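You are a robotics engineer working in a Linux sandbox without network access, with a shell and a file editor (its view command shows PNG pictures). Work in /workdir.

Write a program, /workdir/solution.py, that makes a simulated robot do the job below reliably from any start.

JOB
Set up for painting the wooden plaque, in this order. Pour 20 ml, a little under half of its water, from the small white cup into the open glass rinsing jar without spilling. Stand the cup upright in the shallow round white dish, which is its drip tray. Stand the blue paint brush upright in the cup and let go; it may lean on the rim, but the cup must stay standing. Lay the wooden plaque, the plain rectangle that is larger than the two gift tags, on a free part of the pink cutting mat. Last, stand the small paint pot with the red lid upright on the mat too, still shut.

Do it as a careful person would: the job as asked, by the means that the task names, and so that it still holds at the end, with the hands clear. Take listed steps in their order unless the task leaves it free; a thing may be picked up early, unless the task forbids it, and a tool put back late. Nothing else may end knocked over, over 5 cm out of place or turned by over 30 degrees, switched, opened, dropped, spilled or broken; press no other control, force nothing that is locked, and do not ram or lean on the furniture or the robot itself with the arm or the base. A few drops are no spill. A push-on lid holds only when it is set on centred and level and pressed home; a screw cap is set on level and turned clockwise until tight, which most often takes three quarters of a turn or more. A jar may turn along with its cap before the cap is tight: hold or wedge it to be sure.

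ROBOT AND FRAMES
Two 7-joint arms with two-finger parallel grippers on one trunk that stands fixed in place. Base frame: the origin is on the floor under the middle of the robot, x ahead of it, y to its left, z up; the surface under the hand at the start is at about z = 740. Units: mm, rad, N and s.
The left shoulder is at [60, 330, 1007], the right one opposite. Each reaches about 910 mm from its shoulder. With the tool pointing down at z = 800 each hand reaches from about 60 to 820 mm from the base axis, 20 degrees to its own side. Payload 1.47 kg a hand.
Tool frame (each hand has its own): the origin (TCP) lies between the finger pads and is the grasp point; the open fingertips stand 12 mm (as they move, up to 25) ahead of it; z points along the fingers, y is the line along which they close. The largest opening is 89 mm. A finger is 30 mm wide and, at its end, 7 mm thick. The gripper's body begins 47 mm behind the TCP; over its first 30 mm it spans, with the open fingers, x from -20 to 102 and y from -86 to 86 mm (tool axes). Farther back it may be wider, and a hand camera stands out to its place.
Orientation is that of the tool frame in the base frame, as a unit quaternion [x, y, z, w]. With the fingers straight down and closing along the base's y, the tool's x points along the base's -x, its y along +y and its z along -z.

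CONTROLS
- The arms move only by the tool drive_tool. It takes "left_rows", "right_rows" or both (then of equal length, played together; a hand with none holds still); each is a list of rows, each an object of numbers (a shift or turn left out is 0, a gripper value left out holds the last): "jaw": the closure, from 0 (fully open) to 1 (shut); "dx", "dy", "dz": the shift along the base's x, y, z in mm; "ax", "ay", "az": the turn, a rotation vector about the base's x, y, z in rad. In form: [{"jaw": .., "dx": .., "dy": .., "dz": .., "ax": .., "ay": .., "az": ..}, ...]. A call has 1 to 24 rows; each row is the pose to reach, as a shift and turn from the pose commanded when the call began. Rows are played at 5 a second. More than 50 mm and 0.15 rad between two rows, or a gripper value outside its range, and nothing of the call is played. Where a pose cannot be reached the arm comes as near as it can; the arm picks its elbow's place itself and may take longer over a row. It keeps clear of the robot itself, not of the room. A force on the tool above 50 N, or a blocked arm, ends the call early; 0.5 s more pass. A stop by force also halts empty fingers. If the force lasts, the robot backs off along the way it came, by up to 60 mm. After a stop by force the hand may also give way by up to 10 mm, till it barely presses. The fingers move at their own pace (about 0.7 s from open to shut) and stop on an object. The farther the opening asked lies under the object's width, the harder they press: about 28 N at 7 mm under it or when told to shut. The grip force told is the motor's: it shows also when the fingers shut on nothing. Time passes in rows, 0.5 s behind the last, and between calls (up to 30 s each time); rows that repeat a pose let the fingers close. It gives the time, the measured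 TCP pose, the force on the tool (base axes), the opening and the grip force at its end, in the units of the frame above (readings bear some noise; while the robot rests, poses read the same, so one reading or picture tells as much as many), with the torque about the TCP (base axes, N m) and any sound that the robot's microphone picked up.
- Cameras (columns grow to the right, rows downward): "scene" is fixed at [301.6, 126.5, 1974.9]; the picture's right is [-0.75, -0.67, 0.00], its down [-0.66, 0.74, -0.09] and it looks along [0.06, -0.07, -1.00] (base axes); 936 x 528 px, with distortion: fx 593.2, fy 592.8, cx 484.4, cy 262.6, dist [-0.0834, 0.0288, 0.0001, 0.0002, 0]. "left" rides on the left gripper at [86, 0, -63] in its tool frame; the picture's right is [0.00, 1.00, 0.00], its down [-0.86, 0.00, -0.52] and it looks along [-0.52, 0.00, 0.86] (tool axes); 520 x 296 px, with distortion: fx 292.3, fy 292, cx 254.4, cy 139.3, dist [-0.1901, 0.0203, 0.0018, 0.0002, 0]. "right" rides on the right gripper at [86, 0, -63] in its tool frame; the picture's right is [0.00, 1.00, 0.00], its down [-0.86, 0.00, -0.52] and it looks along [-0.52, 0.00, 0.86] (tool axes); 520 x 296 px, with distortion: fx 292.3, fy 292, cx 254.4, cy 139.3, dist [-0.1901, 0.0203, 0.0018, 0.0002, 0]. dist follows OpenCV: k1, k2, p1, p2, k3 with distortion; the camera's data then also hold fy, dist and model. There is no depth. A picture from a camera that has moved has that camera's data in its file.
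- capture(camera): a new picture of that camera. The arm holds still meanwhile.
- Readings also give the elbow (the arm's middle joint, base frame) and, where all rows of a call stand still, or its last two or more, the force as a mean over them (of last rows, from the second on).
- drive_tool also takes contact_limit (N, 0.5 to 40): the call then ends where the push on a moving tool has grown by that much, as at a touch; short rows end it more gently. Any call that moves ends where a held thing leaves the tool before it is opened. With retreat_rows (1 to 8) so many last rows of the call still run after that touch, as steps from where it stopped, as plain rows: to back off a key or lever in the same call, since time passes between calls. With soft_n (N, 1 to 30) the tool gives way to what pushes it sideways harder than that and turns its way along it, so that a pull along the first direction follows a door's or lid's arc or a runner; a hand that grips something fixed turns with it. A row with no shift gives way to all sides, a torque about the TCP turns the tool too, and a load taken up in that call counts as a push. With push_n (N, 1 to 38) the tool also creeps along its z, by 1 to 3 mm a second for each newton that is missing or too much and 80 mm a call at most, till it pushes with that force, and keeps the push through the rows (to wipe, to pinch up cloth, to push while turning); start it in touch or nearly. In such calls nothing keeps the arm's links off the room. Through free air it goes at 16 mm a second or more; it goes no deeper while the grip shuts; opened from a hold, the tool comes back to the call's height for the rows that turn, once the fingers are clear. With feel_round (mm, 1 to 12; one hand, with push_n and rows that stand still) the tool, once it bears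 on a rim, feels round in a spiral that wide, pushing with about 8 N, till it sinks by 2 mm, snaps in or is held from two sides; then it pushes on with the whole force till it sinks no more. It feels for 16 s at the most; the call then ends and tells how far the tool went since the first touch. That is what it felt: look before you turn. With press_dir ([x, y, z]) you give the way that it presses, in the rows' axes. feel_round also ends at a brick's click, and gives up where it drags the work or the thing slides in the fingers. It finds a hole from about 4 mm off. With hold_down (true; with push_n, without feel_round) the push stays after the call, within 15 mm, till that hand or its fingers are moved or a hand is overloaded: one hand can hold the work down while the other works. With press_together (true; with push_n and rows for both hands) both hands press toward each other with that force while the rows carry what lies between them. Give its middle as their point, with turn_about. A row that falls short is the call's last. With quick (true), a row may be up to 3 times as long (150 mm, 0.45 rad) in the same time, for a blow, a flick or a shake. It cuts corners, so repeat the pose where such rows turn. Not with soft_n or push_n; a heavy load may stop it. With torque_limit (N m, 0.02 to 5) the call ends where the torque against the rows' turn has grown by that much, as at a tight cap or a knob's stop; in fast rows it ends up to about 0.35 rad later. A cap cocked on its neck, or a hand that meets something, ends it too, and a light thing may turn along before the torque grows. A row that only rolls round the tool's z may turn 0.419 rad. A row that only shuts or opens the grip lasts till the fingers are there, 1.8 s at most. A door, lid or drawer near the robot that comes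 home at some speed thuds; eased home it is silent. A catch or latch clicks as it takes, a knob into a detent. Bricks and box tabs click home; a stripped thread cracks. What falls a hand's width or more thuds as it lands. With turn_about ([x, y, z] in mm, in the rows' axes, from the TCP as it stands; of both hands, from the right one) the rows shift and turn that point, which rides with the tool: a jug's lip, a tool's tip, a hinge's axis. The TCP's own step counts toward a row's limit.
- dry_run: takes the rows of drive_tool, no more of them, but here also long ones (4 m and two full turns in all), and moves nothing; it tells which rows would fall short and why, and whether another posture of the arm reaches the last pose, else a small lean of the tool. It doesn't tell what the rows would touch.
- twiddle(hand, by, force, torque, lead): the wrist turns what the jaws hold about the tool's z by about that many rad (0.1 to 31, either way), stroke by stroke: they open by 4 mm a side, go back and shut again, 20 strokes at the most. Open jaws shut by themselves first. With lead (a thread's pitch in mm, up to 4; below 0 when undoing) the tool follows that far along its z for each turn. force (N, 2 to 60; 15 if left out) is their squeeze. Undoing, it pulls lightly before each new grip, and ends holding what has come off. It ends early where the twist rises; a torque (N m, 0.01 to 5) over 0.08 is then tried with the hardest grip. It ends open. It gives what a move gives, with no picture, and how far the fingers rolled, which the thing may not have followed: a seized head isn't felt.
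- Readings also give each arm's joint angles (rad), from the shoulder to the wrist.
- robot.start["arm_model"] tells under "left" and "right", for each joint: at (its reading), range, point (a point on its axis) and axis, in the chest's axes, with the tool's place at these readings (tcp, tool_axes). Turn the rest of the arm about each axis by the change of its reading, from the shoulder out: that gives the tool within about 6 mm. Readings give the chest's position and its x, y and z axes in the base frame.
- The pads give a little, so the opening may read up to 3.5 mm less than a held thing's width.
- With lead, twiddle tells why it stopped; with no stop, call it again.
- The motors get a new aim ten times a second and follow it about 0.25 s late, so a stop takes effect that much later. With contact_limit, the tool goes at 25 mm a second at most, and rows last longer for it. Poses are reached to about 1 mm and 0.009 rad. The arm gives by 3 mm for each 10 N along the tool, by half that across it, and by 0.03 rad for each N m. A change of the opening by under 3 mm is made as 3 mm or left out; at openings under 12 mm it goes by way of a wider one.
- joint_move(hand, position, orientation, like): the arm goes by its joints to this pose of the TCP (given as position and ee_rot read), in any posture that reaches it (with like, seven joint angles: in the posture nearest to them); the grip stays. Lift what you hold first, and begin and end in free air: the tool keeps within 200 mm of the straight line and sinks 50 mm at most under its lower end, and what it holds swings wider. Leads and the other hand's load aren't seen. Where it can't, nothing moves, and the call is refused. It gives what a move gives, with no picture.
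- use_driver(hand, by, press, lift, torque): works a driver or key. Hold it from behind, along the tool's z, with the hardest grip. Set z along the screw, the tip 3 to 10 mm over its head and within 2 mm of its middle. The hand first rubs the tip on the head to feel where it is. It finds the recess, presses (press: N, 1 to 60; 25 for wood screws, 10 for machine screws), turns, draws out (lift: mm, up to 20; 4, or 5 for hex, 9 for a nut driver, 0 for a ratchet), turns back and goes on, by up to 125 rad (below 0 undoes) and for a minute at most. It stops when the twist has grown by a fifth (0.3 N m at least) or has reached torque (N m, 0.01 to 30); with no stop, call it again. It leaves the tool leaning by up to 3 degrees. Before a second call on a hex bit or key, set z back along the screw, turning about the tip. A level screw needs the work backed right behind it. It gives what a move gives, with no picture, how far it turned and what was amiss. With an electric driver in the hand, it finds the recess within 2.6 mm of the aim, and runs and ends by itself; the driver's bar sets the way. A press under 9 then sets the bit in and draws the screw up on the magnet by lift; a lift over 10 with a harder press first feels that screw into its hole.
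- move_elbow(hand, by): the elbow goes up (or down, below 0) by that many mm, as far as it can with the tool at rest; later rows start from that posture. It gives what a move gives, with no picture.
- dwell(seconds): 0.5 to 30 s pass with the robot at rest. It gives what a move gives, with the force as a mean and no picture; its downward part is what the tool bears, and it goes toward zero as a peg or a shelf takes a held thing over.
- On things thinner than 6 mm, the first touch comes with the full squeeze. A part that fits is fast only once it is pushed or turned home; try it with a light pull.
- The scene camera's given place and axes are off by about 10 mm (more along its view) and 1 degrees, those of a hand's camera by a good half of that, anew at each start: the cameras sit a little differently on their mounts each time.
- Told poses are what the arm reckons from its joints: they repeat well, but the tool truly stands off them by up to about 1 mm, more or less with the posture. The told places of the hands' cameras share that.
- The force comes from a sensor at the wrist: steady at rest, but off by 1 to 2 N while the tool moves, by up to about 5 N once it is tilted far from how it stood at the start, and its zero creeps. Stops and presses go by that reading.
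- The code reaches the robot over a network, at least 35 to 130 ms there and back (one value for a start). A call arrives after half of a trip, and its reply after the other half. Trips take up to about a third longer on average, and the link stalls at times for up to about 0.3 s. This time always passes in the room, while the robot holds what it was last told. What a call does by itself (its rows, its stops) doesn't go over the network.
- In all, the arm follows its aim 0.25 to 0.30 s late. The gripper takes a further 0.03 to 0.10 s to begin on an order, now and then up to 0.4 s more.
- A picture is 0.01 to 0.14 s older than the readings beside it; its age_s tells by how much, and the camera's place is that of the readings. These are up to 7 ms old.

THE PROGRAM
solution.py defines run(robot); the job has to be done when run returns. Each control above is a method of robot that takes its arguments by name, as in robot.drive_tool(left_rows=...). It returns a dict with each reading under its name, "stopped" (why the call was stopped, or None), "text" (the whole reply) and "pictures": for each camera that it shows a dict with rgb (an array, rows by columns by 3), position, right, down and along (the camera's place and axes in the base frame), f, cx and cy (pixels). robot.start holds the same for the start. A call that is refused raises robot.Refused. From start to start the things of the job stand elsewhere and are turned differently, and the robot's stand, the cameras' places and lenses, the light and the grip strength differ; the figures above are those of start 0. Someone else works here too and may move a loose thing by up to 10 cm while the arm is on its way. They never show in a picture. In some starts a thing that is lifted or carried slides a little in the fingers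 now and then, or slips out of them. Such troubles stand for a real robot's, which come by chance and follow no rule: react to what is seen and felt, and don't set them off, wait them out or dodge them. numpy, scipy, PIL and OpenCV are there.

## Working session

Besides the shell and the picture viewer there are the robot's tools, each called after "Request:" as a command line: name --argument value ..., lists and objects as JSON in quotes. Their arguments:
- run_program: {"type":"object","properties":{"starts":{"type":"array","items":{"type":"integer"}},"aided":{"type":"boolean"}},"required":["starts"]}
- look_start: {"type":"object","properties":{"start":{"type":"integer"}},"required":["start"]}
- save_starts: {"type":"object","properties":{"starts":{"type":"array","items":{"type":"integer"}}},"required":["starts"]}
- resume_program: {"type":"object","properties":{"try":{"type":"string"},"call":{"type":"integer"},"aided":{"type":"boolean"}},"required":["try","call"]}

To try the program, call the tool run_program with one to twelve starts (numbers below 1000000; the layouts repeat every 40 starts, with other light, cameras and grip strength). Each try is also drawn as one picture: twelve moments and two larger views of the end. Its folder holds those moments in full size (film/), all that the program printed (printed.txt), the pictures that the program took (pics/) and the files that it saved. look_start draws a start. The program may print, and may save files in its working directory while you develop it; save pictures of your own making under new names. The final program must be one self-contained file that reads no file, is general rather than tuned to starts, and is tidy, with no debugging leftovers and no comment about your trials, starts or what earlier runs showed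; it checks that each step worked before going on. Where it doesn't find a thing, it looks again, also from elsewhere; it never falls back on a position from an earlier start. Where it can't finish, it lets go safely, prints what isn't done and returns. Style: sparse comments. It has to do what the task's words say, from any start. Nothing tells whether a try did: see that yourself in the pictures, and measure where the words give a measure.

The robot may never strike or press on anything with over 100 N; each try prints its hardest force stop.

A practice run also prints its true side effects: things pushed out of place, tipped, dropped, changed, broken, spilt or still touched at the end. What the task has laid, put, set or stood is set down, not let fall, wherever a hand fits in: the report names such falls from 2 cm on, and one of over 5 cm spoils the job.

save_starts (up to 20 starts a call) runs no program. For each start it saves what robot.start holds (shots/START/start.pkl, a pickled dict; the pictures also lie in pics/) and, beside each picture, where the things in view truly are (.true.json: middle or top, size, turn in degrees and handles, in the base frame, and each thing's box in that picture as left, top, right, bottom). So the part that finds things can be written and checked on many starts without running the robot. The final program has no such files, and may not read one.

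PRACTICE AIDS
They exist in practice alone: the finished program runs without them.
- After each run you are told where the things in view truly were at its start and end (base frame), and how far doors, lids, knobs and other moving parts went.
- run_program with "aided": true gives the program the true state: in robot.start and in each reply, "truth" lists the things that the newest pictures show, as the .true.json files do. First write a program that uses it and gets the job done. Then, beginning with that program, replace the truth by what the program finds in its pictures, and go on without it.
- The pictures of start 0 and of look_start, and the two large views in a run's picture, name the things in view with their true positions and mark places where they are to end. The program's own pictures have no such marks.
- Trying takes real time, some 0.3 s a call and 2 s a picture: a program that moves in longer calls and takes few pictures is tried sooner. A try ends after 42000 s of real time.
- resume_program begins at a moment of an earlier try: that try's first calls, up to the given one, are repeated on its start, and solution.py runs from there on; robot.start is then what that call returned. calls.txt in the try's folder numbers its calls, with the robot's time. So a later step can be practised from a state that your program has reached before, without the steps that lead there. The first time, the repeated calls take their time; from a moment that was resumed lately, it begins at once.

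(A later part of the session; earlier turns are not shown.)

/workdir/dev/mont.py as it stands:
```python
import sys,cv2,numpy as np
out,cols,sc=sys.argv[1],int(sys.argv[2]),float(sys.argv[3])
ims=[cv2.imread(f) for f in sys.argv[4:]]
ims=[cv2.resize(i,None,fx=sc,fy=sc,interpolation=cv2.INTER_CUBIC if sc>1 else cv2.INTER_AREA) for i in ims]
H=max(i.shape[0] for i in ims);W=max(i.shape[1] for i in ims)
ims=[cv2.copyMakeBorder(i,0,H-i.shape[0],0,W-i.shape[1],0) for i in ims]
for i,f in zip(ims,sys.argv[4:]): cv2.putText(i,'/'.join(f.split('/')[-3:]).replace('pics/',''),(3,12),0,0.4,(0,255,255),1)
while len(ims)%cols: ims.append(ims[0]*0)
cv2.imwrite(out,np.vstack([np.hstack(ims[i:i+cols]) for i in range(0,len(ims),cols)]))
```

Request:
run_program --starts '[2,4,6,10,11,15]' --aided true

```text
start 2: the program ran to its end; ended at 62 s after 47 calls; force stops 0; side effects: none; picture: runs/008_start2/film.png
truly, at the start (base frame, mm): cup of clean water middle [372.0, -347.0, 770.0], turned 160.0 degrees; rinsing jar middle [247.0, -26.0, 782.0], turned -59.0 degrees; bead dish middle [332.0, -225.0, 752.0], turned 136.0 degrees; paint brush middle [218.0, 167.0, 745.0], turned 84.0 degrees; water cup top [372.0, -347.0, 744.0], turned 160.0 degrees; wooden plaque middle [320.0, 115.0, 743.0], turned -120.0 degrees; pink cutting mat top [650.0, 350.0, 742.0], turned -90.0 degrees; paint pot middle [410.0, 50.0, 760.0], turned -90.0 degrees; paint pot lid middle [410.0, 50.0, 776.0], turned -90.0 degrees; wooden gift tag middle [510.0, -245.0, 741.0], turned -85.0 degrees; wooden gift tag middle [515.0, -150.0, 741.0], turned -96.0 degrees; paper strip middle [550.0, 86.0, 740.0], its own corners [[452.0, 122.0, 740.0], [645.0, 40.0, 740.0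], [649.0, 49.0, 740.0], [456.0, 131.0, 740.0]], 100% lying open; green-backed scouring sponge middle [630.0, -375.0, 756.0]; paper folding stick middle [535.0, -25.0, 743.0], turned -4.0 degrees; glue stick cap middle [655.0, -15.0, 816.0], turned -90.0 degrees
truly, at the end (base frame, mm): cup of clean water middle [372.0, -347.0, 770.0], turned 160.0 degrees; rinsing jar middle [247.0, -26.0, 782.0], turned -59.0 degrees; bead dish middle [332.0, -225.0, 752.0], turned 136.0 degrees; paint brush middle [218.0, 167.0, 745.0], turned 84.0 degrees; water cup top [372.0, -347.0, 744.0], turned 160.0 degrees; wooden plaque middle [320.0, 115.0, 743.0], turned -120.0 degrees; pink cutting mat top [650.0, 350.0, 742.0], turned -90.0 degrees; paint pot middle [410.0, 50.0, 760.0], turned -90.0 degrees; paper strip middle [550.0, 86.0, 740.0], its own corners [[452.0, 122.0, 740.0], [645.0, 40.0, 740.0], [649.0, 49.0, 740.0], [456.0, 131.0, 740.0]], 100% lying open; perforated card middle [643.0, 346.0, 744.0], its own corners [[572.0, 449.0, 742.0], [564.0, 249.0, 742.0], [714.0, 243.0, 742.0], [722.0, 443.0, 742.0]], 100% lying open; cutting mat middle [650.0, 350.0, 741.0], turned -90.0 degrees; glue stick cap middle [655.0, -15.0, 816.0], turned -90.0 degrees; paint pot lid middle [410.0, 50.0, 776.0], turned -90.0 degrees; glue stick middle [655.0, -15.0, 778.0], turned -90.0 degrees; paper folding stick middle [535.0, -25.0, 743.0], turned -4.0 degrees; thanks stamp middle [755.0, -28.0, 768.0], turned -71.0 degrees
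.
.
.
.
.
.
.
.
.
.
.
.
.
.
.
.
.
.
.
.
.
.
.
.
.
.
.
.
.
.
.
.
.
.
.
.
.
.
.
.
.
.
.
.
.
.
.
.
.
.
.
.
.
.
.
.
.
.
.
.
.
.
.
.
.
.
.
.
.
.
.
.
.
.
.
.
.
.
.
.
.
.
.
.
.
.
.
.
.
.
.
.
.
.
.
.
.
.
.
.
.
.
.
.
.
.
.
.
.
.
.
.
.
.
.
.
.
.
.
.
.
.
.
.
.
.
.
.
.
.
.
.
.
.
.
.
.
.
.
.
.
.
.
.
.
.
.
.
.
.
.
.
.
.
.
.
.
.
.
.
.
.
.
.
.
.
.
.
.
.
.
.
.
.
.
.
.
.
.
.
.
.
.
.
.
.
.
.
.
.
.
.
.
.
.
.
.
.
.
.
.
.
.
.
.
.
.
.
.
.
.
.
.
.
.
.
.
.
.
.
.
.
.
.
.
.
.
.
.
.
.
.
.
.
.
.
.
.
.
.
.
.
.
.
.
.
.
.
.
.
.
.
.
.
.
.
.
.
.
.
.
.
.
.
.
.
.
.
.
.
.
.
.
.
.
.
.
.
.
.
.
.
.
.
.
.
.
.
.
.
.
.
.
.
.
.
.
.
.
.
.
.
.
.
.
.
.
.
.
.
.
.
.
.
.
.
.
.
.
.
.
.
.
.
.
.
.
.
.
.
.
.
.
.
.
.
.
.
.
.
.
.
.
.
.
.
.
.
.
.
.
.
.
.
.
.
.
.
.
.
.
.
.
.
.
.
.
.
.
.
.
.
.
.
.
.
.
.
.
.
.
.
.
.
.
.
.
.
.
.
.
.
.
.
.
.
.
.
.
.
.
.
.
.
.
.
.
.
.
.
.
.
.
.
.
.
.
.
.
.
.
.
.
.
.
.
.
.
.
.
.
.
.
.
.
.
.
.
.
.
.
.
.
.
.
.
.
.
.
.
.
.
.
.
.
.
.
.
.
.
.
.
.
.
.
.
.
.
.
.
.
.
.
.
.
.
.
.
.
.
.
.
.
.
.
.
.
.
.
.
.
.
.
.
.
.
.
.
.
.
.
.
.
.
.
.
.
.
.
.
.
.
.
.
.
.
.
.
.
.
.
.
.
.
.
.
.
.
.
.
.
.
.
.
.
.
.
.
.
.
.
.
.
.
.
.
.
.
.
.
.
.
.
.
.
.
.
.
.
.
.
.
.
.
.
.
.
.
.
.
.
.
.
.
.
.
.
.
.
.
.
.
.
.
.
.
.
.
.
.
.
.
.
.
.
.
.
.
.
.
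.
.
.
.
.
.
.
.
.
.
.
.
.
.
.
.
.
.
.
.
.
.
.
.
.
.
.
.
.
.
.
.
.
.
.
.
.
.
.
.
.
.
.
.
.
.
.
.
.
.
.
.
.
.
.
.
.
.
.
.
.
.
.
.
.
.
.
.
.
.
.
.
.
.
.
.
.
.
.
.
.
.
.
.
.
.
.
.
.
.
.
.
.
.
.
.
.
.
.
.
.
.
.
.
.
.
.
.
.
.
.
.
.
.
.
.
.
.
.
.
.
.
.
.
.
.
.
.
.
.
.
.
.
.
.
.
.
.
.
.
.
.
.
.
.
.
.
.
.
.
.
.
.
.
.
.
.
.
.
.
.
.
.
.
.
.
.
.
.
.
.
.
.
.
.
.
.
.
.
.
.
.
.
.
.
.
.
.
.
.
.
.
.
.
.
.
.
.
.
.
.
.
.
.
.
.
.
.
.
.
.
.
.
.
.
.
.
.
.
.
.
.
.
.
.
.
.
.
.
.
.
.
.
.
.
.
.
.
.
.
.
.
.
.
.
.
.
.
.
.
.
.
.
.
.
.
.
.
.
.
.
.
.
.
.
.
.
.
.
.
.
.
.
.
.
.
.
.
.
.
.
.
.
.
.
.
.
.
.
.
.
.
.
.
.
.
.
.
.
.
.
.
.
.
.
.
.
.
.
.
.
.
.
.
.
.
.
.
.
.
.
.
.
.
.
.
.
.
.
.
.
.
.
.
.
.
.
.
.
.
.
.
.
.
.
.
.
.
.
.
.
.
.
.
.
.
.
.
.
.
.
.
.
.
.
.
.
.
.
.
.
.
.
.
.
.
.
.
.
.
.
.
.
.
.
.
.
.
.
.
.
.
.
.
.
.
.
.
.
.

start 4: the program ran to its end; ended at 66 s after 47 calls; force stops 0; side effects: none; picture: runs/008_start4/film.png
truly, at the start (base frame, mm): cup of clean water middle [275.0, -166.0, 770.0], turned -89.0 degrees; rinsing jar middle [371.0, 79.0, 782.0], turned 19.0 degrees; bead dish middle [398.0, -403.0, 752.0], turned 97.0 degrees; paint brush middle [320.0, -15.0, 745.0], turned 166.0 degrees; water cup top [275.0, -166.0, 744.0], turned -89.0 degrees; wooden plaque middle [416.0, 222.0, 743.0], turned 13.0 degrees; pink cutting mat top [700.0, 300.0, 742.0], turned -90.0 degrees; paint pot middle [460.0, 0.0, 760.0], turned -90.0 degrees; paint pot lid middle [460.0, 0.0, 776.0], turned -90.0 degrees; wooden gift tag middle [565.0, -200.0, 741.0], turned -96.0 degrees; paper folding stick middle [585.0, -75.0, 743.0], turned -4.0 degrees; wooden gift tag middle [560.0, -295.0, 741.0], turned -85.0 degrees
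truly, at the end (base frame, mm): cup of clean water middle [275.0, -166.0, 770.0], turned -89.0 degrees; rinsing jar middle [371.0, 79.0, 782.0], turned 19.0 degrees; bead dish middle [398.0, -403.0, 752.0], turned 97.0 degrees; paint brush middle [320.0, -15.0, 745.0], turned 166.0 degrees; water cup top [275.0, -166.0, 744.0], turned -89.0 degrees; wooden plaque middle [416.0, 222.0, 743.0], turned 13.0 degrees; pink cutting mat top [700.0, 300.0, 742.0], turned -90.0 degrees; paint pot middle [460.0, 0.0, 760.0], turned -90.0 degrees; paper strip middle [600.0, 36.0, 740.0], its own corners [[502.0, 72.0, 740.0], [695.0, -10.0, 740.0], [699.0, -1.0, 740.0], [506.0, 81.0, 740.0]], 100% lying open; perforated card middle [693.0, 296.0, 744.0], its own corners [[622.0, 399.0, 742.0], [614.0, 199.0, 742.0], [764.0, 193.0, 742.0], [772.0, 393.0, 742.0]], 100% lying open; cutting mat middle [700.0, 300.0, 741.0], turned -90.0 degrees; glue stick cap middle [705.0, -65.0, 816.0], turned -90.0 degrees; paint pot lid middle [460.0, 0.0, 776.0], turned -90.0 degrees; glue stick middle [705.0, -65.0, 778.0], turned -90.0 degrees; paper folding stick middle [585.0, -75.0, 743.0], turned -4.0 degrees; thanks stamp middle [805.0, -78.0, 768.0], turned -71.0 degrees
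  !! right [ 300. -480. 1080.] 0 0 err [  6.4 103.  -46. ] 0.36 None [-0.2, 0.1, 0.5] [2.829, 0.682, -3.06, 2.414, 0.056, 1.538, -3.063]
.
.
.
.
.
.
.
.
.
.
.
.
.
.
.
.
.
.
.
.
.
.
.
.
.
.
.
.
.
.
.
.
.
.
.
.
.
.
.
.
.
.
.
.
.
.
.
.
.
.
.
.
.
.
.
.
.
.
.
.
.
.
.
.
.
.
.
.
.
.
.
.
.
.
.
.
.
.
.
.
.
.
.
.
.
.
.
.
.
.
.
.
.
.
.
.
.
.
.
.
.
.
.
.
.
.
.
.
.
.
.
.
.
.
.
.
.
.
.
.
.
.
.
.
.
.
.
.
.
.
.
.
.
.
.
.
.
.
.
.
.
.
.
.
.
.
.
.
.
.
.
.
.
.
.
.
.
.
.
.
.
.
.
.
.
.
.
.
.
.
.
.
.
.
.
.
.
.
.
.
.
.
.
.
.
.
.
.
.
.
.
.
.
.
.
.
.
.
.
.
.
.
.
.
.
.
.
.
.
.
.
.
.
.
.
.
.
.
.
.
.
.
.
.
.
.
.
.
.
.
.
.
.
.
.
.
.
.
.
.
.
.
.
.
.
.
.
.
.
.
.
.
.
.
.
.
.
.
.
.
.
.
.
.
.
.
.
.
.
.
.
.
.
.
.
.
.
.
.
.
.
.
.
.
.
.
.
.
.
.
.
.
.
.
.
.
.
.
.
.
.
.
.
.
.
.
.
.
.
.
.
.
.
.
.
.
.
.
.
.
.
.
.
.
.
.
.
.
.
.
.
.
.
.
.
.
.
.
.
.
.
.
.
.
.
.
.
.
.
.
.
.
.
.
.
.
.
.
.
.
.
.
.
.
.
.
.
.
.
.
.
.
.
.
.
.
.
.
.
.
.
.
.
.
.
.
.
.
.
.
.
.
.
.
.
.
.
.
.
.
.
.
.
.
.
.
.
.
.
.
.
.
.
.
.
.
.
.
.
.
.
.
.
.
.
.
.
.
.
.
.
.
.
.
.
.
.
.
.
.
.
.
.
.
.
.
.
.
.
.
.
.
.
.
.
.
.
.
.
.
.
.
.
.
.
.
.
.
.
.
.
.
.
.
.
.
.
.
.
.
.
.
.
.
.
.
.
.
.
.
.
.
.
.
.
.
.
.
.
.
.
.
.
.
.
.
.
.
.
.
.
.
.
.
.
.
.
.
.
.
.
.
.
.
.
.
.
.
.
.
.
.
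.
.
.
.
.
.
.
.
.
.
.
.
.
.
.
.
.
.
.
.
.
.
.
.
.
.
.
.
.
.
.
.
.
.
.
.
.
.
.
.
.
.
.
.
.
.
.
.
.
.
.
.
.
.
.
.
.
.
.
.
.
.
.
.
.
.
.
.
.
.
.
.
.
.
.
.
.
.
.
.
.
.
.
.
.
.
.
.
.
.
.
.
.
.
.
.
.
.
.
.
.
.
.
.
.
.
.
.
.
.
.
.
.
.
.
.
.
.
.
.
.
.
.
.
.
.
.
.
.
.
.
.
.
.
.
.
.
.
.
.
.
.
.
.
.
.
.
.
.
.
.
.
.
.
.
.
.
.
.
.
.
.
.
.
.
.
.
.
.
.
.
.
.
.
.
.
.
.
.
.
.
.
.
.
.
.
.
.
.
.
.
.
.
.
.
.
.
.
.
.
.
.
.
.
.
.
.
.
.
.
.
.
.
.
.
.
.
.
.
.
.
.
.
.
.
.
.
.
.
.
.
.
.
.
.
.
.
.
.
.
.
.
.
.
.
.
.
.
.
.
.
.
.
.
.
.
.
.
.
.
.
.
.
.
.
.
.
.
.
.
.
.
.
.
.
.
.
.
.
.
.
.
.
.
.
.
.
.
.
.
.
.
.
.
.
.
.
.
.
.
.
.
.
.
.
.
.
.
.
.
.
.
.
.
.
.
.
.
.
.
.
.
.
.
.
.
.
.
.
.
.
.
.
.
.
.
.
.
.
.
.
.
.
.
.
.
.
.
.
.
.
.
.
.
.
.
.
.
.
.
.
.
.
.
.
.
.
.
.
.
.
.
.
.
.
.
.
.
.
.
.
.
.
.
.
.
.
.
.
.
.
.
.
.
.
.
.
.
.
.
.
.
.
.
.
.
.
.
.
.
.
.
.
.
.
.
.
.
.
.
.
.
.
.
.
.
.
.
.
.
.
.
.
.
.
.
.
.
.
.
.
.
.
.
.
.
.
.
.
.
.
.
.
.
.
.
.
.
.
.
.
.
.
.
.
.
.
.

start 6: the program ran to its end; ended at 65 s after 47 calls; force stops 0; side effects: none; picture: runs/008_start6/film.png
truly, at the start (base frame, mm): cup of clean water middle [413.0, -244.0, 770.0], turned 113.0 degrees; rinsing jar middle [324.0, -130.0, 782.0], turned -173.0 degrees; bead dish middle [487.0, -486.0, 752.0], turned -117.0 degrees; paint brush middle [384.0, 29.0, 745.0], turned -103.0 degrees; water cup top [413.0, -244.0, 744.0], turned 113.0 degrees; wooden plaque middle [343.0, 251.0, 743.0], turned -168.0 degrees; pink cutting mat top [750.0, 200.0, 742.0], turned -90.0 degrees; paint pot middle [510.0, -100.0, 760.0], turned -90.0 degrees; paint pot lid middle [510.0, -100.0, 776.0], turned -90.0 degrees; wooden gift tag middle [615.0, -300.0, 741.0], turned -96.0 degrees; wooden gift tag middle [610.0, -395.0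, 741.0], turned -85.0 degrees; paper folding stick middle [635.0, -175.0, 743.0], turned -4.0 degrees
truly, at the end (base frame, mm): cup of clean water middle [413.0, -244.0, 770.0], turned 113.0 degrees; rinsing jar middle [324.0, -130.0, 782.0], turned -173.0 degrees; bead dish middle [487.0, -486.0, 752.0], turned -117.0 degrees; paint brush middle [384.0, 29.0, 745.0], turned -103.0 degrees; water cup top [413.0, -244.0, 744.0], turned 113.0 degrees; wooden plaque middle [403.0, 217.0, 743.0], turned -169.0 degrees; pink cutting mat top [750.0, 200.0, 742.0], turned -90.0 degrees; paint pot middle [510.0, -100.0, 760.0], turned -90.0 degrees; paper strip middle [650.0, -64.0, 740.0], its own corners [[552.0, -28.0, 740.0], [745.0, -110.0, 740.0], [749.0, -101.0, 740.0], [556.0, -19.0, 740.0]], 100% lying open; perforated card middle [743.0, 196.0, 744.0], its own corners [[672.0, 299.0, 742.0], [664.0, 99.0, 742.0], [814.0, 93.0, 742.0], [822.0, 293.0, 742.0]], 100% lying open; cutting mat middle [750.0, 200.0, 741.0], turned -90.0 degrees; glue stick cap middle [755.0, -165.0, 816.0], turned -90.0 degrees; paint pot lid middle [510.0, -100.0, 776.0], turned -90.0 degrees; glue stick middle [755.0, -165.0, 778.0], turned -90.0 degrees; paper folding stick middle [635.0, -175.0, 743.0], turned -4.0 degrees; thanks stamp middle [855.0, -178.0, 768.0], turned -71.0 degrees
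.
.
.
.
.
.
.
.
.
.
.
.
.
.
.
.
.
.
.
.
.
.
.
.
.
.
.
.
.
.
.
.
.
.
.
.
.
.
.
.
.
.
.
.
.
.
.
.
.
.
.
.
.
.
.
.
.
.
.
.
.
.
.
.
.
.
.
.
.
.
.
.
.
.
.
.
.
.
.
.
.
.
.
.
.
.
.
.
.
.
.
.
.
.
.
.
.
.
.
.
.
.
.
.
.
.
.
.
.
.
.
.
.
.
.
.
.
.
.
.
.
.
.
.
.
.
.
.
.
.
.
.
.
.
.
.
.
.
.
.
.
.
.
.
.
.
.
.
.
.
.
.
.
.
.
.
.
.
.
.
.
.
.
.
.
.
.
.
.
.
.
.
.
.
.
.
.
.
.
.
.
.
.
.
.
.
.
.
.
.
.
.
.
.
.
.
.
.
.
.
.
.
.
.
.
.
.
.
.
.
.
.
.
.
.
.
.
.
.
.
.
.
.
.
.
.
.
.
.
.
.
.
.
.
.
.
.
.
.
.
.
.
.
.
.
.
.
.
.
.
.
.
.
.
.
.
.
.
.
.
.
.
.
.
.
.
.
.
.
.
.
.
.
.
.
.
.
.
.
.
.
.
.
.
.
.
.
.
.
.
.
.
.
.
.
.
.
.
.
.
.
.
.
.
.
.
.
.
.
.
.
.
.
.
.
.
.
.
.
.
.
.
.
.
.
.
.
.
.
.
.
.
.
.
.
.
.
.
.
.
.
.
.
.
.
.
.
.
.
.
.
.
.
.
.
.
.
.
.
.
.
.
.
.
.
.
.
.
.
.
.
.
.
.
.
.
.
.
.
.
.
.
.
.
.
.
.
.
.
.
.
.
.
.
.
.
.
.
.
.
.
.
.
.
.
.
.
.
.
.
.
.
.
.
.
.
.
.
.
.
.
.
.
.
.
.
.
.
.
.
.
.
.
.
.
.
.
.
.
.
.
.
.
.
.
.
.
.
.
.
.
.
.
.
.
.
.
.
.
.
.
.
.
.
.
.
.
.
.
.
.
.
.
.
.
.
.
.
.
.
.
.
.
.
.
.
.
.
.
.
.
.
.
.
.
.
.
.
.
.
.
.
.
.
.
.
.
.
.
.
.
.
.
.
.
.
.
.
.
.
.
.
.
.
.
.
.
.
.
.
.
.
.
.
.
.
.
.
.
.
.
.
.
.
.
.
.
.
.
.
.
.
.
.
.
.
.
.
.
.
.
.
.
.
.
.
.
.
.
.
.
.
.
.
.
.
.
.
.
.
.
.
.
.
.
.
.
.
.
.
.
.
.
.
.
.
.
.
.
.
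.
.
.
.
.
.
.
.
.
.
.
.
.
.
.
.
.
.
.
.
.
.
.
.
.
.
.
.
.
.
.
.
.
.
.
.
.
.
.
.
.
.
.
.
.
.
.
.
.
.
.
.
.
.
.
.
.
.
.
.
.
.
.
.
.
.
.
.
.
.
.
.
.
.
.
.
.
.
.
.
.
.
.
.
.
.
.
.
.
.
.
.
.
.
.
.
.
.
.
.
.
.
.
.
.
.
.
.
.
.
.
.
.
.
.
.
.
.
.
.
.
.
.
.
.
.
.
.
.
.
.
.
.
.
.
.
.
.
.
.
.
.
.
.
.
.
.
.
.
.
.
.
.
.
.
.
.
.
.
.
.
.
.
.
.
.
.
.
.
.
.
.
.
.
.
.
.
.
.
.
.
.
.
.
.
.
.
.
.
.
.
.
.
.
.
.
.
.
.
.
.
.
.
.
.
.
.
.
.
.
.
.
.
.
.
.
.
.
.
.
.
.
.
.
.
.
.
.
.
.
.
.
.
.
.
.
.
.
.
.
.
.
.
.
.
.
.
.
.
.
.
.
.
.
.
.
.
.
.
.
.
.
.
.
.
.
.
.
.
.
.
.
.
.
.
.
.
.
.
.
.
.
.
.
.
.
.
.
.
.
.
.
.
.
.
.
.
.
.
.
.
.
.
.
.
.
.
.
.
.
.
.
.
.
.
.
.
.
.
.
.
.
.
.
.
.
.
.
.
.
.
.
.
.
.
.
.
.
.
.
.
.
.
.
.
.
.
.
.
.
.
.
.
.
.
.
.
.
.
.
.
.
.
.
.
.
.
.
.
.
.
.
.
.
.
.
.
.
.
.
.
.
.
.
.
.
.
.
.
.
.
.
.
.
.
.
.
.
.
.

start 10: the program ran to its end; ended at 58 s after 47 calls; force stops 0; side effects: none; picture: runs/008_start10/film.png
truly, at the start (base frame, mm): cup of clean water middle [222.0, -98.0, 770.0], turned -82.0 degrees; rinsing jar middle [220.0, -311.0, 782.0], turned -147.0 degrees; bead dish middle [392.0, -357.0, 752.0], turned 147.0 degrees; paint brush middle [217.0, 37.0, 745.0], turned -76.0 degrees; water cup top [222.0, -98.0, 744.0], turned -82.0 degrees; wooden plaque middle [267.0, 243.0, 743.0], turned 24.0 degrees; pink cutting mat top [650.0, 300.0, 742.0], turned -90.0 degrees; paint pot middle [410.0, 0.0, 760.0], turned -90.0 degrees; wooden gift tag middle [515.0, -200.0, 741.0], turned -96.0 degrees; wooden gift tag middle [510.0, -295.0, 741.0], turned -85.0 degrees; paint pot lid middle [410.0, 0.0, 776.0], turned -90.0 degrees; paper folding stick middle [535.0, -75.0, 743.0], turned -4.0 degrees; glue stick cap middle [655.0, -65.0, 816.0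], turned -90.0 degrees; eraser middle [650.0, -140.0, 745.0], turned -22.0 degrees; glue stick middle [655.0, -65.0, 778.0], turned -90.0 degrees; green-backed scouring sponge middle [630.0, -425.0, 756.0]
truly, at the end (base frame, mm): cup of clean water middle [222.0, -98.0, 770.0], turned -82.0 degrees; rinsing jar middle [220.0, -311.0, 782.0], turned -147.0 degrees; bead dish middle [392.0, -357.0, 752.0], turned 147.0 degrees; paint brush middle [217.0, 37.0, 745.0], turned -76.0 degrees; water cup top [222.0, -98.0, 744.0], turned -82.0 degrees; wooden plaque middle [267.0, 243.0, 743.0], turned 24.0 degrees; pink cutting mat top [650.0, 300.0, 742.0], turned -90.0 degrees; paint pot middle [410.0, 0.0, 760.0], turned -90.0 degrees; paper strip middle [550.0, 36.0, 740.0], its own corners [[452.0, 72.0, 740.0], [645.0, -10.0, 740.0], [649.0, -1.0, 740.0], [456.0, 81.0, 740.0]], 100% lying open; perforated card middle [643.0, 296.0, 744.0], its own corners [[572.0, 399.0, 742.0], [564.0, 199.0, 742.0], [714.0, 193.0, 742.0], [722.0, 393.0, 742.0]], 100% lying open; cutting mat middle [650.0, 300.0, 741.0], turned -90.0 degrees; glue stick cap middle [655.0, -65.0, 816.0], turned -90.0 degrees; paint pot lid middle [410.0, 0.0, 776.0], turned -90.0 degrees; glue stick middle [655.0, -65.0, 778.0], turned -90.0 degrees; paper folding stick middle [535.0, -75.0, 743.0], turned -4.0 degrees; thanks stamp middle [755.0, -78.0, 768.0], turned -71.0 degrees
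.
.
.
.
.
.
.
.
.
.
.
.
.
.
.
.
.
.
.
.
.
.
.
.
.
.
.
.
.
.
.
.
.
.
.
.
.
.
.
.
.
.
.
.
.
.
.
.
.
.
.
.
.
.
.
.
.
.
.
.
.
.
.
.
.
.
.
.
.
.
.
.
.
.
.
.
.
.
.
.
.
.
.
.
.
.
.
.
.
.
.
.
.
.
.
.
.
.
.
.
.
.
.
.
.
.
.
.
.
.
.
.
.
.
.
.
.
.
.
.
.
.
.
.
.
.
.
.
.
.
.
.
.
.
.
.
.
.
.
.
.
.
.
.
.
.
.
.
.
.
.
.
.
.
.
.
.
.
.
.
.
.
.
.
.
.
.
.
.
.
.
.
.
.
.
.
.
.
.
.
.
.
.
.
.
.
.
.
.
.
.
.
.
.
.
.
.
.
.
.
.
.
.
.
.
.
.
.
.
.
.
.
.
.
.
.
.
.
.
.
.
.
.
.
.
.
.
.
.
.
.
.
.
.
.
.
.
.
.
.
.
.
.
.
.
.
.
.
.
.
.
.
.
.
.
.
.
.
.
.
.
.
.
.
.
.
.
.
.
.
.
.
.
.
.
.
.
.
.
.
.
.
.
.
.
.
.
.
.
.
.
.
.
.
.
.
.
.
.
.
.
.
.
.
.
.
.
.
.
.
.
.
.
.
.
.
.
.
.
.
.
.
.
.
.
.
.
.
.
.
.
.
.
.
.
.
.
.
.
.
.
.
.
.
.
.
.
.
.
.
.
.
.
.
.
.
.
.
.
.
.
.
.
.
.
.
.
.
.
.
.
.
.
.
.
.
.
.
.
.
.
.
.
.
.
.
.
.
.
.
.
.
.
.
.
.
.
.
.
.
.
.
.
.
.
.
.
.
.
.
.
.
.
.
.
.
.
.
.
.
.
.
.
.
.
.
.
.
.
.
.
.
.
.
.
.
.
.
.
.
.
.
.
.
.
.
.
.
.
.
.
.
.
.
.
.
.
.
.
.
.
.
.
.
.
.
.
.
.
.
.
.
.
.
.
.
.
.
.
.
.
.
.
.
.
.
.
.
.
.
.
.
.
.
.
.
.
.
.
.
.
.
.
.
.
.
.
.
.
.
.
.
.
.
.
.
.
.
.
.
.
.
.
.
.
.
.
.
.
.
.
.
.
.
.
.
.
.
.
.
.
.
.
.
.
.
.
.
.
.
.
.
.
.
.
.
.
.
.
.
.
.
.
.
.
.
.
.
.
.
.
.
.
.
.
.
.
.
.
.
.
.
.
.
.
.
.
.
.
.
.
.
.
.
.
.
.
.
.
.
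.
.
.
.
.
.
.
.
.
.
.
.
.
.
.
.
.
.
.
.
.
.
.
.
.
.
.
.
.
.
.
.
.
.
.
.
.
.
.
.
.
.
.
.
.
.
.
.
.
.
.
.
.
.
.
.
.
.
.
.
.
.
.
.
.
.
.
.
.
.
.
.
.
.
.
.
.
.
.
.
.
.
.
.
.
.
.
.
.
.
.
.
.
.
.
.
.
.
.
.
.
.
.
.
.
.
.
.
.
.
.
.
.
.
.
.
.
.
.
.
.
.
.
.
.
.
.
.
.
.
.
.
.
.
.
.
.
.
.
.
.
.
.
.
.
.
.
.
.
.
.
.
.
.
.
.
.
.
.
.
.
.
.
.
.
.
.
.
.
.
.
.
.
.
.
.
.
.
.
.
.
.
.
.
.
.
.
.
.
.
.
.
.
.
.
.
.
.
.
.
.
.
.
.
.
.
.
.
.
.
.
.
.
.
.
.
.
.
.
.
.
.
.
.
.
.
.
.
.
.
.
.
.
.
.
.
.
.
.
.
.
.
.
.
.
.
.
.
.
.
.
.
.
.
.
.
.
.
.
.
.
.
.
.
.
.
.
.
.
.
.
.
.
.
.
.
.
.
.
.
.
.
.
.
.
.
.
.
.
.
.
.
.
.
.
.
.
.
.
.
.
.
.
.
.
.
.
.
.
.
.
.
.
.
.
.
.
.
.
.
.
.
.
.
.
.
.
.
.
.
.
.
.
.
.
.
.
.
.
.
.
.
.
.
.
.
.
.
.
.
.
.
.
.
.
.
.
.
.
.
.
.
.
.
.
.
.
.
.
.
.
.
.
.
.
.
.
.
.
.
.
.
.
.
.
.
.
.
.
.
.
.
.
.
.
.
.
.
.
.

start 11: the program ran to its end; ended at 64 s after 47 calls; force stops 0; side effects: none; picture: runs/008_start11/film.png
truly, at the start (base frame, mm): cup of clean water middle [400.0, -467.0, 770.0], turned -60.0 degrees; rinsing jar middle [266.0, -261.0, 782.0], turned -155.0 degrees; bead dish middle [420.0, -250.0, 752.0], turned -90.0 degrees; paint brush middle [346.0, 58.0, 745.0], turned -23.0 degrees; water cup top [400.0, -467.0, 744.0], turned -60.0 degrees; wooden plaque middle [281.0, 290.0, 743.0], turned 2.0 degrees; pink cutting mat top [650.0, 250.0, 742.0], turned -90.0 degrees; paint pot middle [410.0, -50.0, 760.0], turned -90.0 degrees; paint pot lid middle [410.0, -50.0, 776.0], turned -90.0 degrees; paper strip middle [550.0, -14.0, 740.0], its own corners [[452.0, 22.0, 740.0], [645.0, -60.0, 740.0], [649.0, -51.0, 740.0], [456.0, 31.0, 740.0]], 100% lying open; wooden gift tag middle [515.0, -250.0, 741.0], turned -96.0 degrees; wooden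 gift tag middle [510.0, -345.0, 741.0], turned -85.0 degrees; paper folding stick middle [535.0, -125.0, 743.0], turned -4.0 degrees; glue stick cap middle [655.0, -115.0, 816.0], turned -90.0 degrees; glue stick middle [655.0, -115.0, 778.0], turned -90.0 degrees
truly, at the end (base frame, mm): cup of clean water middle [400.0, -467.0, 770.0], turned -60.0 degrees; rinsing jar middle [266.0, -261.0, 782.0], turned -155.0 degrees; bead dish middle [420.0, -250.0, 752.0], turned -90.0 degrees; paint brush middle [346.0, 58.0, 745.0], turned -23.0 degrees; water cup top [400.0, -467.0, 744.0], turned -60.0 degrees; wooden plaque middle [269.0, 217.0, 743.0], turned 0.0 degrees; pink cutting mat top [650.0, 250.0, 742.0], turned -90.0 degrees; paint pot middle [410.0, -50.0, 760.0], turned -90.0 degrees; paper strip middle [550.0, -14.0, 740.0], its own corners [[452.0, 22.0, 740.0], [645.0, -60.0, 740.0], [649.0, -51.0, 740.0], [456.0, 31.0, 740.0]], 100% lying open; perforated card middle [643.0, 246.0, 744.0], its own corners [[572.0, 349.0, 742.0], [564.0, 149.0, 742.0], [714.0, 143.0, 742.0], [722.0, 343.0, 742.0]], 100% lying open; cutting mat middle [650.0, 250.0, 741.0], turned -90.0 degrees; glue stick cap middle [655.0, -115.0, 816.0], turned -90.0 degrees; paint pot lid middle [410.0, -50.0, 776.0], turned -90.0 degrees; glue stick middle [655.0, -115.0, 778.0], turned -90.0 degrees; paper folding stick middle [535.0, -125.0, 743.0], turned -4.0 degrees; thanks stamp middle [755.0, -128.0, 768.0], turned -71.0 degrees
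.
.
.
.
.
.
.
.
.
.
.
.
.
.
.
.
.
.
.
.
.
.
.
.
.
.
.
.
.
.
.
.
.
.
.
.
.
.
.
.
.
.
.
.
.
.
.
.
.
.
.
.
.
.
.
.
.
.
.
.
.
.
.
.
.
.
.
.
.
.
.
.
.
.
.
.
.
.
.
.
.
.
.
.
.
.
.
.
.
.
.
.
.
.
.
.
.
.
.
.
.
.
.
.
.
.
.
.
.
.
.
.
.
.
.
.
.
.
.
.
.
.
.
.
.
.
.
.
.
.
.
.
.
.
.
.
.
.
.
.
.
.
.
.
.
.
.
.
.
.
.
.
.
.
.
.
.
.
.
.
.
.
.
.
.
.
.
.
.
.
.
.
.
.
.
.
.
.
.
.
.
.
.
.
.
.
.
.
.
.
.
.
.
.
.
.
.
.
.
.
.
.
.
.
.
.
.
.
.
.
.
.
.
.
.
.
.
.
.
.
.
.
.
.
.
.
.
.
.
.
.
.
.
.
.
.
.
.
.
.
.
.
.
.
.
.
.
.
.
.
.
.
.
.
.
.
.
.
.
.
.
.
.
.
.
.
.
.
.
.
.
.
.
.
.
.
.
.
.
.
.
.
.
.
.
.
.
.
.
.
.
.
.
.
.
.
.
.
.
.
.
.
.
.
.
.
.
.
.
.
.
.
.
.
.
.
.
.
.
.
.
.
.
.
.
.
.
.
.
.
.
.
.
.
.
.
.
.
.
.
.
.
.
.
.
.
.
.
.
.
.
.
.
.
.
.
.
.
.
.
.
.
.
.
.
.
.
.
.
.
.
.
.
.
.
.
.
.
.
.
.
.
.
.
.
.
.
.
.
.
.
.
.
.
.
.
.
.
.
.
.
.
.
.
.
.
.
.
.
.
.
.
.
.
.
.
.
.
.
.
.
.
.
.
.
.
.
.
.
.
.
.
.
.
.
.
.
.
.
.
.
.
.
.
.
.
.
.
.
.
.
.
.
.
.
.
.
.
.
.
.
.
.
.
.
.
.
.
.
.
.
.
.
.
.
.
.
.
.
.
.
.
.
.
.
.
.
.
.
.
.
.
.
.
.
.
.
.
.
.
.
.
.
.
.
.
.
.
.
.
.
.
.
.
.
.
.
.
.
.
.
.
.
.
.
.
.
.
.
.
.
.
.
.
.
.
.
.
.
.
.
.
.
.
.
.
.
.
.
.
.
.
.
.
.
.
.
.
.
.
.
.
.
.
.
.
.
.
.
.
.
.
.
.
.
.
.
.
.
.
.
.
.
.
.
.
.
.
.
.
.
.
.
.
.
.
.
.
.
.
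.
.
.
.
.
.
.
.
.
.
.
.
.
.
.
.
.
.
.
.
.
.
.
.
.
.
.
.
.
.
.
.
.
.
.
.
.
.
.
.
.
.
.
.
.
.
.
.
.
.
.
.
.
.
.
.
.
.
.
.
.
.
.
.
.
.
.
.
.
.
.
.
.
.
.
.
.
.
.
.
.
.
.
.
.
.
.
.
.
.
.
.
.
.
.
.
.
.
.
.
.
.
.
.
.
.
.
.
.
.
.
.
.
.
.
.
.
.
.
.
.
.
.
.
.
.
.
.
.
.
.
.
.
.
.
.
.
.
.
.
.
.
.
.
.
.
.
.
.
.
.
.
.
.
.
.
.
.
.
.
.
.
.
.
.
.
.
.
.
.
.
.
.
.
.
.
.
.
.
.
.
.
.
.
.
.
.
.
.
.
.
.
.
.
.
.
.
.
.
.
.
.
.
.
.
.
.
.
.
.
.
.
.
.
.
.
.
.
.
.
.
.
.
.
.
.
.
.
.
.
.
.
.
.
.
.
.
.
.
.
.
.
.
.
.
.
.
.
.
.
.
.
.
.
.
.
.
.
.
.
.
.
.
.
.
.
.
.
.
.
.
.
.
.
.
.
.
.
.
.
.
.
.
.
.
.
.
.
.
.
.
.
.
.
.
.
.
.
.
.
.
.
.
.
.
.
.
.
.
.
.
.
.
.
.
.
.
.
.
.
.
.
.
.
.
.
.
.
.
.
.
.
.
.
.
.
.
.
.
.
.
.
.
.
.
.
.
.
.
.
.
.
.
.
.
.
.
.
.
.
.
.
.
.
.
.
.
.
.
.
.
.
.
.
.
.
.
.
.
.
.
.
.
.
.
.
.
.
.
.
.
.
.
.
.
.
.
.
.
.

start 15: the program ran to its end; ended at 61 s after 47 calls; force stops 0; side effects: none; picture: runs/008_start15/film.png
truly, at the start (base frame, mm): cup of clean water middle [198.0, -16.0, 770.0], turned 96.0 degrees; rinsing jar middle [226.0, -213.0, 782.0], turned -140.0 degrees; bead dish middle [386.0, -203.0, 752.0], turned 33.0 degrees; paint brush middle [267.0, 90.0, 745.0], turned -151.0 degrees; water cup top [198.0, -16.0, 744.0], turned 96.0 degrees; wooden plaque middle [386.0, 378.0, 743.0], turned -176.0 degrees; pink cutting mat top [650.0, 350.0, 742.0], turned -90.0 degrees; paint pot middle [410.0, 50.0, 760.0], turned -90.0 degrees; paint pot lid middle [410.0, 50.0, 776.0], turned -90.0 degrees; wooden gift tag middle [515.0, -150.0, 741.0], turned -96.0 degrees; paper folding stick middle [535.0, -25.0, 743.0], turned -4.0 degrees; wooden gift tag middle [510.0, -245.0, 741.0], turned -85.0 degrees; paper strip middle [550.0, 86.0, 740.0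], its own corners [[452.0, 122.0, 740.0], [645.0, 40.0, 740.0], [649.0, 49.0, 740.0], [456.0, 131.0, 740.0]], 100% lying open; glue stick cap middle [655.0, -15.0, 816.0], turned -90.0 degrees
truly, at the end (base frame, mm): cup of clean water middle [198.0, -16.0, 770.0], turned 96.0 degrees; rinsing jar middle [226.0, -213.0, 782.0], turned -140.0 degrees; bead dish middle [386.0, -203.0, 752.0], turned 33.0 degrees; paint brush middle [267.0, 90.0, 745.0], turned -151.0 degrees; water cup top [198.0, -16.0, 744.0], turned 96.0 degrees; wooden plaque middle [386.0, 378.0, 743.0], turned -176.0 degrees; pink cutting mat top [650.0, 350.0, 742.0], turned -90.0 degrees; paint pot middle [410.0, 50.0, 760.0], turned -90.0 degrees; paper strip middle [550.0, 86.0, 740.0], its own corners [[452.0, 122.0, 740.0], [645.0, 40.0, 740.0], [649.0, 49.0, 740.0], [456.0, 131.0, 740.0]], 100% lying open; perforated card middle [643.0, 346.0, 744.0], its own corners [[572.0, 449.0, 742.0], [564.0, 249.0, 742.0], [714.0, 243.0, 742.0], [722.0, 443.0, 742.0]], 100% lying open; cutting mat middle [650.0, 350.0, 741.0], turned -90.0 degrees; glue stick cap middle [655.0, -15.0, 816.0], turned -90.0 degrees; paint pot lid middle [410.0, 50.0, 776.0], turned -90.0 degrees; glue stick middle [655.0, -15.0, 778.0], turned -90.0 degrees; paper folding stick middle [535.0, -25.0, 743.0], turned -4.0 degrees; thanks stamp middle [755.0, -28.0, 768.0], turned -71.0 degrees
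.
.
.
.
.
.
.
.
.
.
.
.
.
.
.
.
.
.
.
.
.
.
.
.
.
.
.
.
.
.
.
.
.
.
.
.
.
.
.
.
.
.
.
.
.
.
.
.
.
.
.
.
.
.
.
.
.
.
.
.
.
.
.
.
.
.
.
.
.
.
.
.
.
.
.
.
.
.
.
.
.
.
.
.
.
.
.
.
.
.
.
.
.
.
.
.
.
.
.
.
.
.
.
.
.
.
.
.
.
.
.
.
.
.
.
.
.
.
.
.
.
.
.
.
.
.
.
.
.
.
.
.
.
.
.
.
.
.
.
.
.
.
.
.
.
.
.
.
.
.
.
.
.
.
.
.
.
.
.
.
.
.
.
.
.
.
.
.
.
.
.
.
.
.
.
.
.
.
.
.
.
.
.
.
.
.
.
.
.
.
.
.
.
.
.
.
.
.
.
.
.
.
.
.
.
.
.
.
.
.
.
.
.
.
.
.
.
.
.
.
.
.
.
.
.
.
.
.
.
.
.
.
.
.
.
.
.
.
.
.
.
.
.
.
.
.
.
.
.
.
.
.
.
.
.
.
.
.
.
.
.
.
.
.
.
.
.
.
.
.
.
.
.
.
.
.
.
.
.
.
.
.
.
.
.
.
.
.
.
.
.
.
.
.
.
.
.
.
.
.
.
.
.
.
.
.
.
.
.
.
.
.
.
.
.
.
.
.
.
.
.
.
.
.
.
.
.
.
.
.
.
.
.
.
.
.
.
.
.
.
.
.
.
.
.
.
.
.
.
.
.
.
.
.
.
.
.
.
.
.
.
.
.
.
.
.
.
.
.
.
.
.
.
.
.
.
.
.
.
.
.
.
.
.
.
.
.
.
.
.
.
.
.
.
.
.
.
.
.
.
.
.
.
.
.
.
.
.
.
.
.
.
.
.
.
.
.
.
.
.
.
.
.
.
.
.
.
.
.
.
.
.
.
.
.
.
.
.
.
.
.
.
.
.
.
.
.
.
.
.
.
.
.
.
.
.
.
.
.
.
.
.
.
.
.
.
.
.
.
.
.
.
.
.
.
.
.
.
.
.
.
.
.
.
.
.
.
.
.
.
.
.
.
.
.
.
.
.
.
.
.
.
.
.
.
.
.
.
.
.
.
.
.
.
.
.
.
.
.
.
.
.
.
.
.
.
.
.
.
.
.
.
.
.
.
.
.
.
.
.
.
.
.
.
.
.
.
.
.
.
.
.
.
.
.
.
.
.
.
.
.
.
.
.
.
.
.
.
.
.
.
.
.
.
.
.
.
.
.
.
.
.
.
.
.
.
.
.
.
.
.
.
.
.
.
.
.
.
.
.
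.
.
.
.
.
.
.
.
.
.
.
.
.
.
.
.
.
.
.
.
.
.
.
.
.
.
.
.
.
.
.
.
.
.
.
.
.
.
.
.
.
.
.
.
.
.
.
.
.
.
.
.
.
.
.
.
.
.
.
.
.
.
.
.
.
.
.
.
.
.
.
.
.
.
.
.
.
.
.
.
.
.
.
.
.
.
.
.
.
.
.
.
.
.
.
.
.
.
.
.
.
.
.
.
.
.
.
.
.
.
.
.
.
.
.
.
.
.
.
.
.
.
.
.
.
.
.
.
.
.
.
.
.
.
.
.
.
.
.
.
.
.
.
.
.
.
.
.
.
.
.
.
.
.
.
.
.
.
.
.
.
.
.
.
.
.
.
.
.
.
.
.
.
.
.
.
.
.
.
.
.
.
.
.
.
.
.
.
.
.
.
.
.
.
.
.
.
.
.
.
.
.
.
.
.
.
.
.
.
.
.
.
.
.
.
.
.
.
.
.
.
.
.
.
.
.
.
.
.
.
.
.
.
.
.
.
.
.
.
.
.
.
.
.
.
.
.
.
.
.
.
.
.
.
.
.
.
.
.
.
.
.
.
.
.
.
.
.
.
.
.
.
.
.
.
.
.
.
.
.
.
.
.
.
.
.
.
.
.
.
.
.
.
.
.
.
.
.
.
.
.
.
.
.
.
.
.
.
.
.
.
.
.
.
.
.
.
.
.
.
.
.
.
.
.
.
.
.
.
.
.
.
.
.
.
.
.
.
.
.
.
.
.
.
.
.
.
.
.
.
.
.
.
.
.
.
.
.
.
.
.
.
.
.
.
.
.
.
.
.
.
.
.
.
.
.
.
.
.
.
.
.
.
.
.
.
.
.
.
.
.
.
.
.
.
.
.
.
.
.
```

```bash
cd /workdir; sed -i "s/; print('.\\\\n'\*1000,end='')//" dev/mlib.py; tail -1 dev/mlib.py; python3 dev/mont.py /tmp/a.png 5 0.72 $(for s in 4 10 11; do ls runs/008_start$s/pics/*_right.png | grep -v 000_ | head -5;  ls runs/008_start$s/pics/*_left.png | grep -v 000_ | head -5; done)
```

```text
def save(): pickle.dump(SHOTS,open('shots.pkl','wb'))
```

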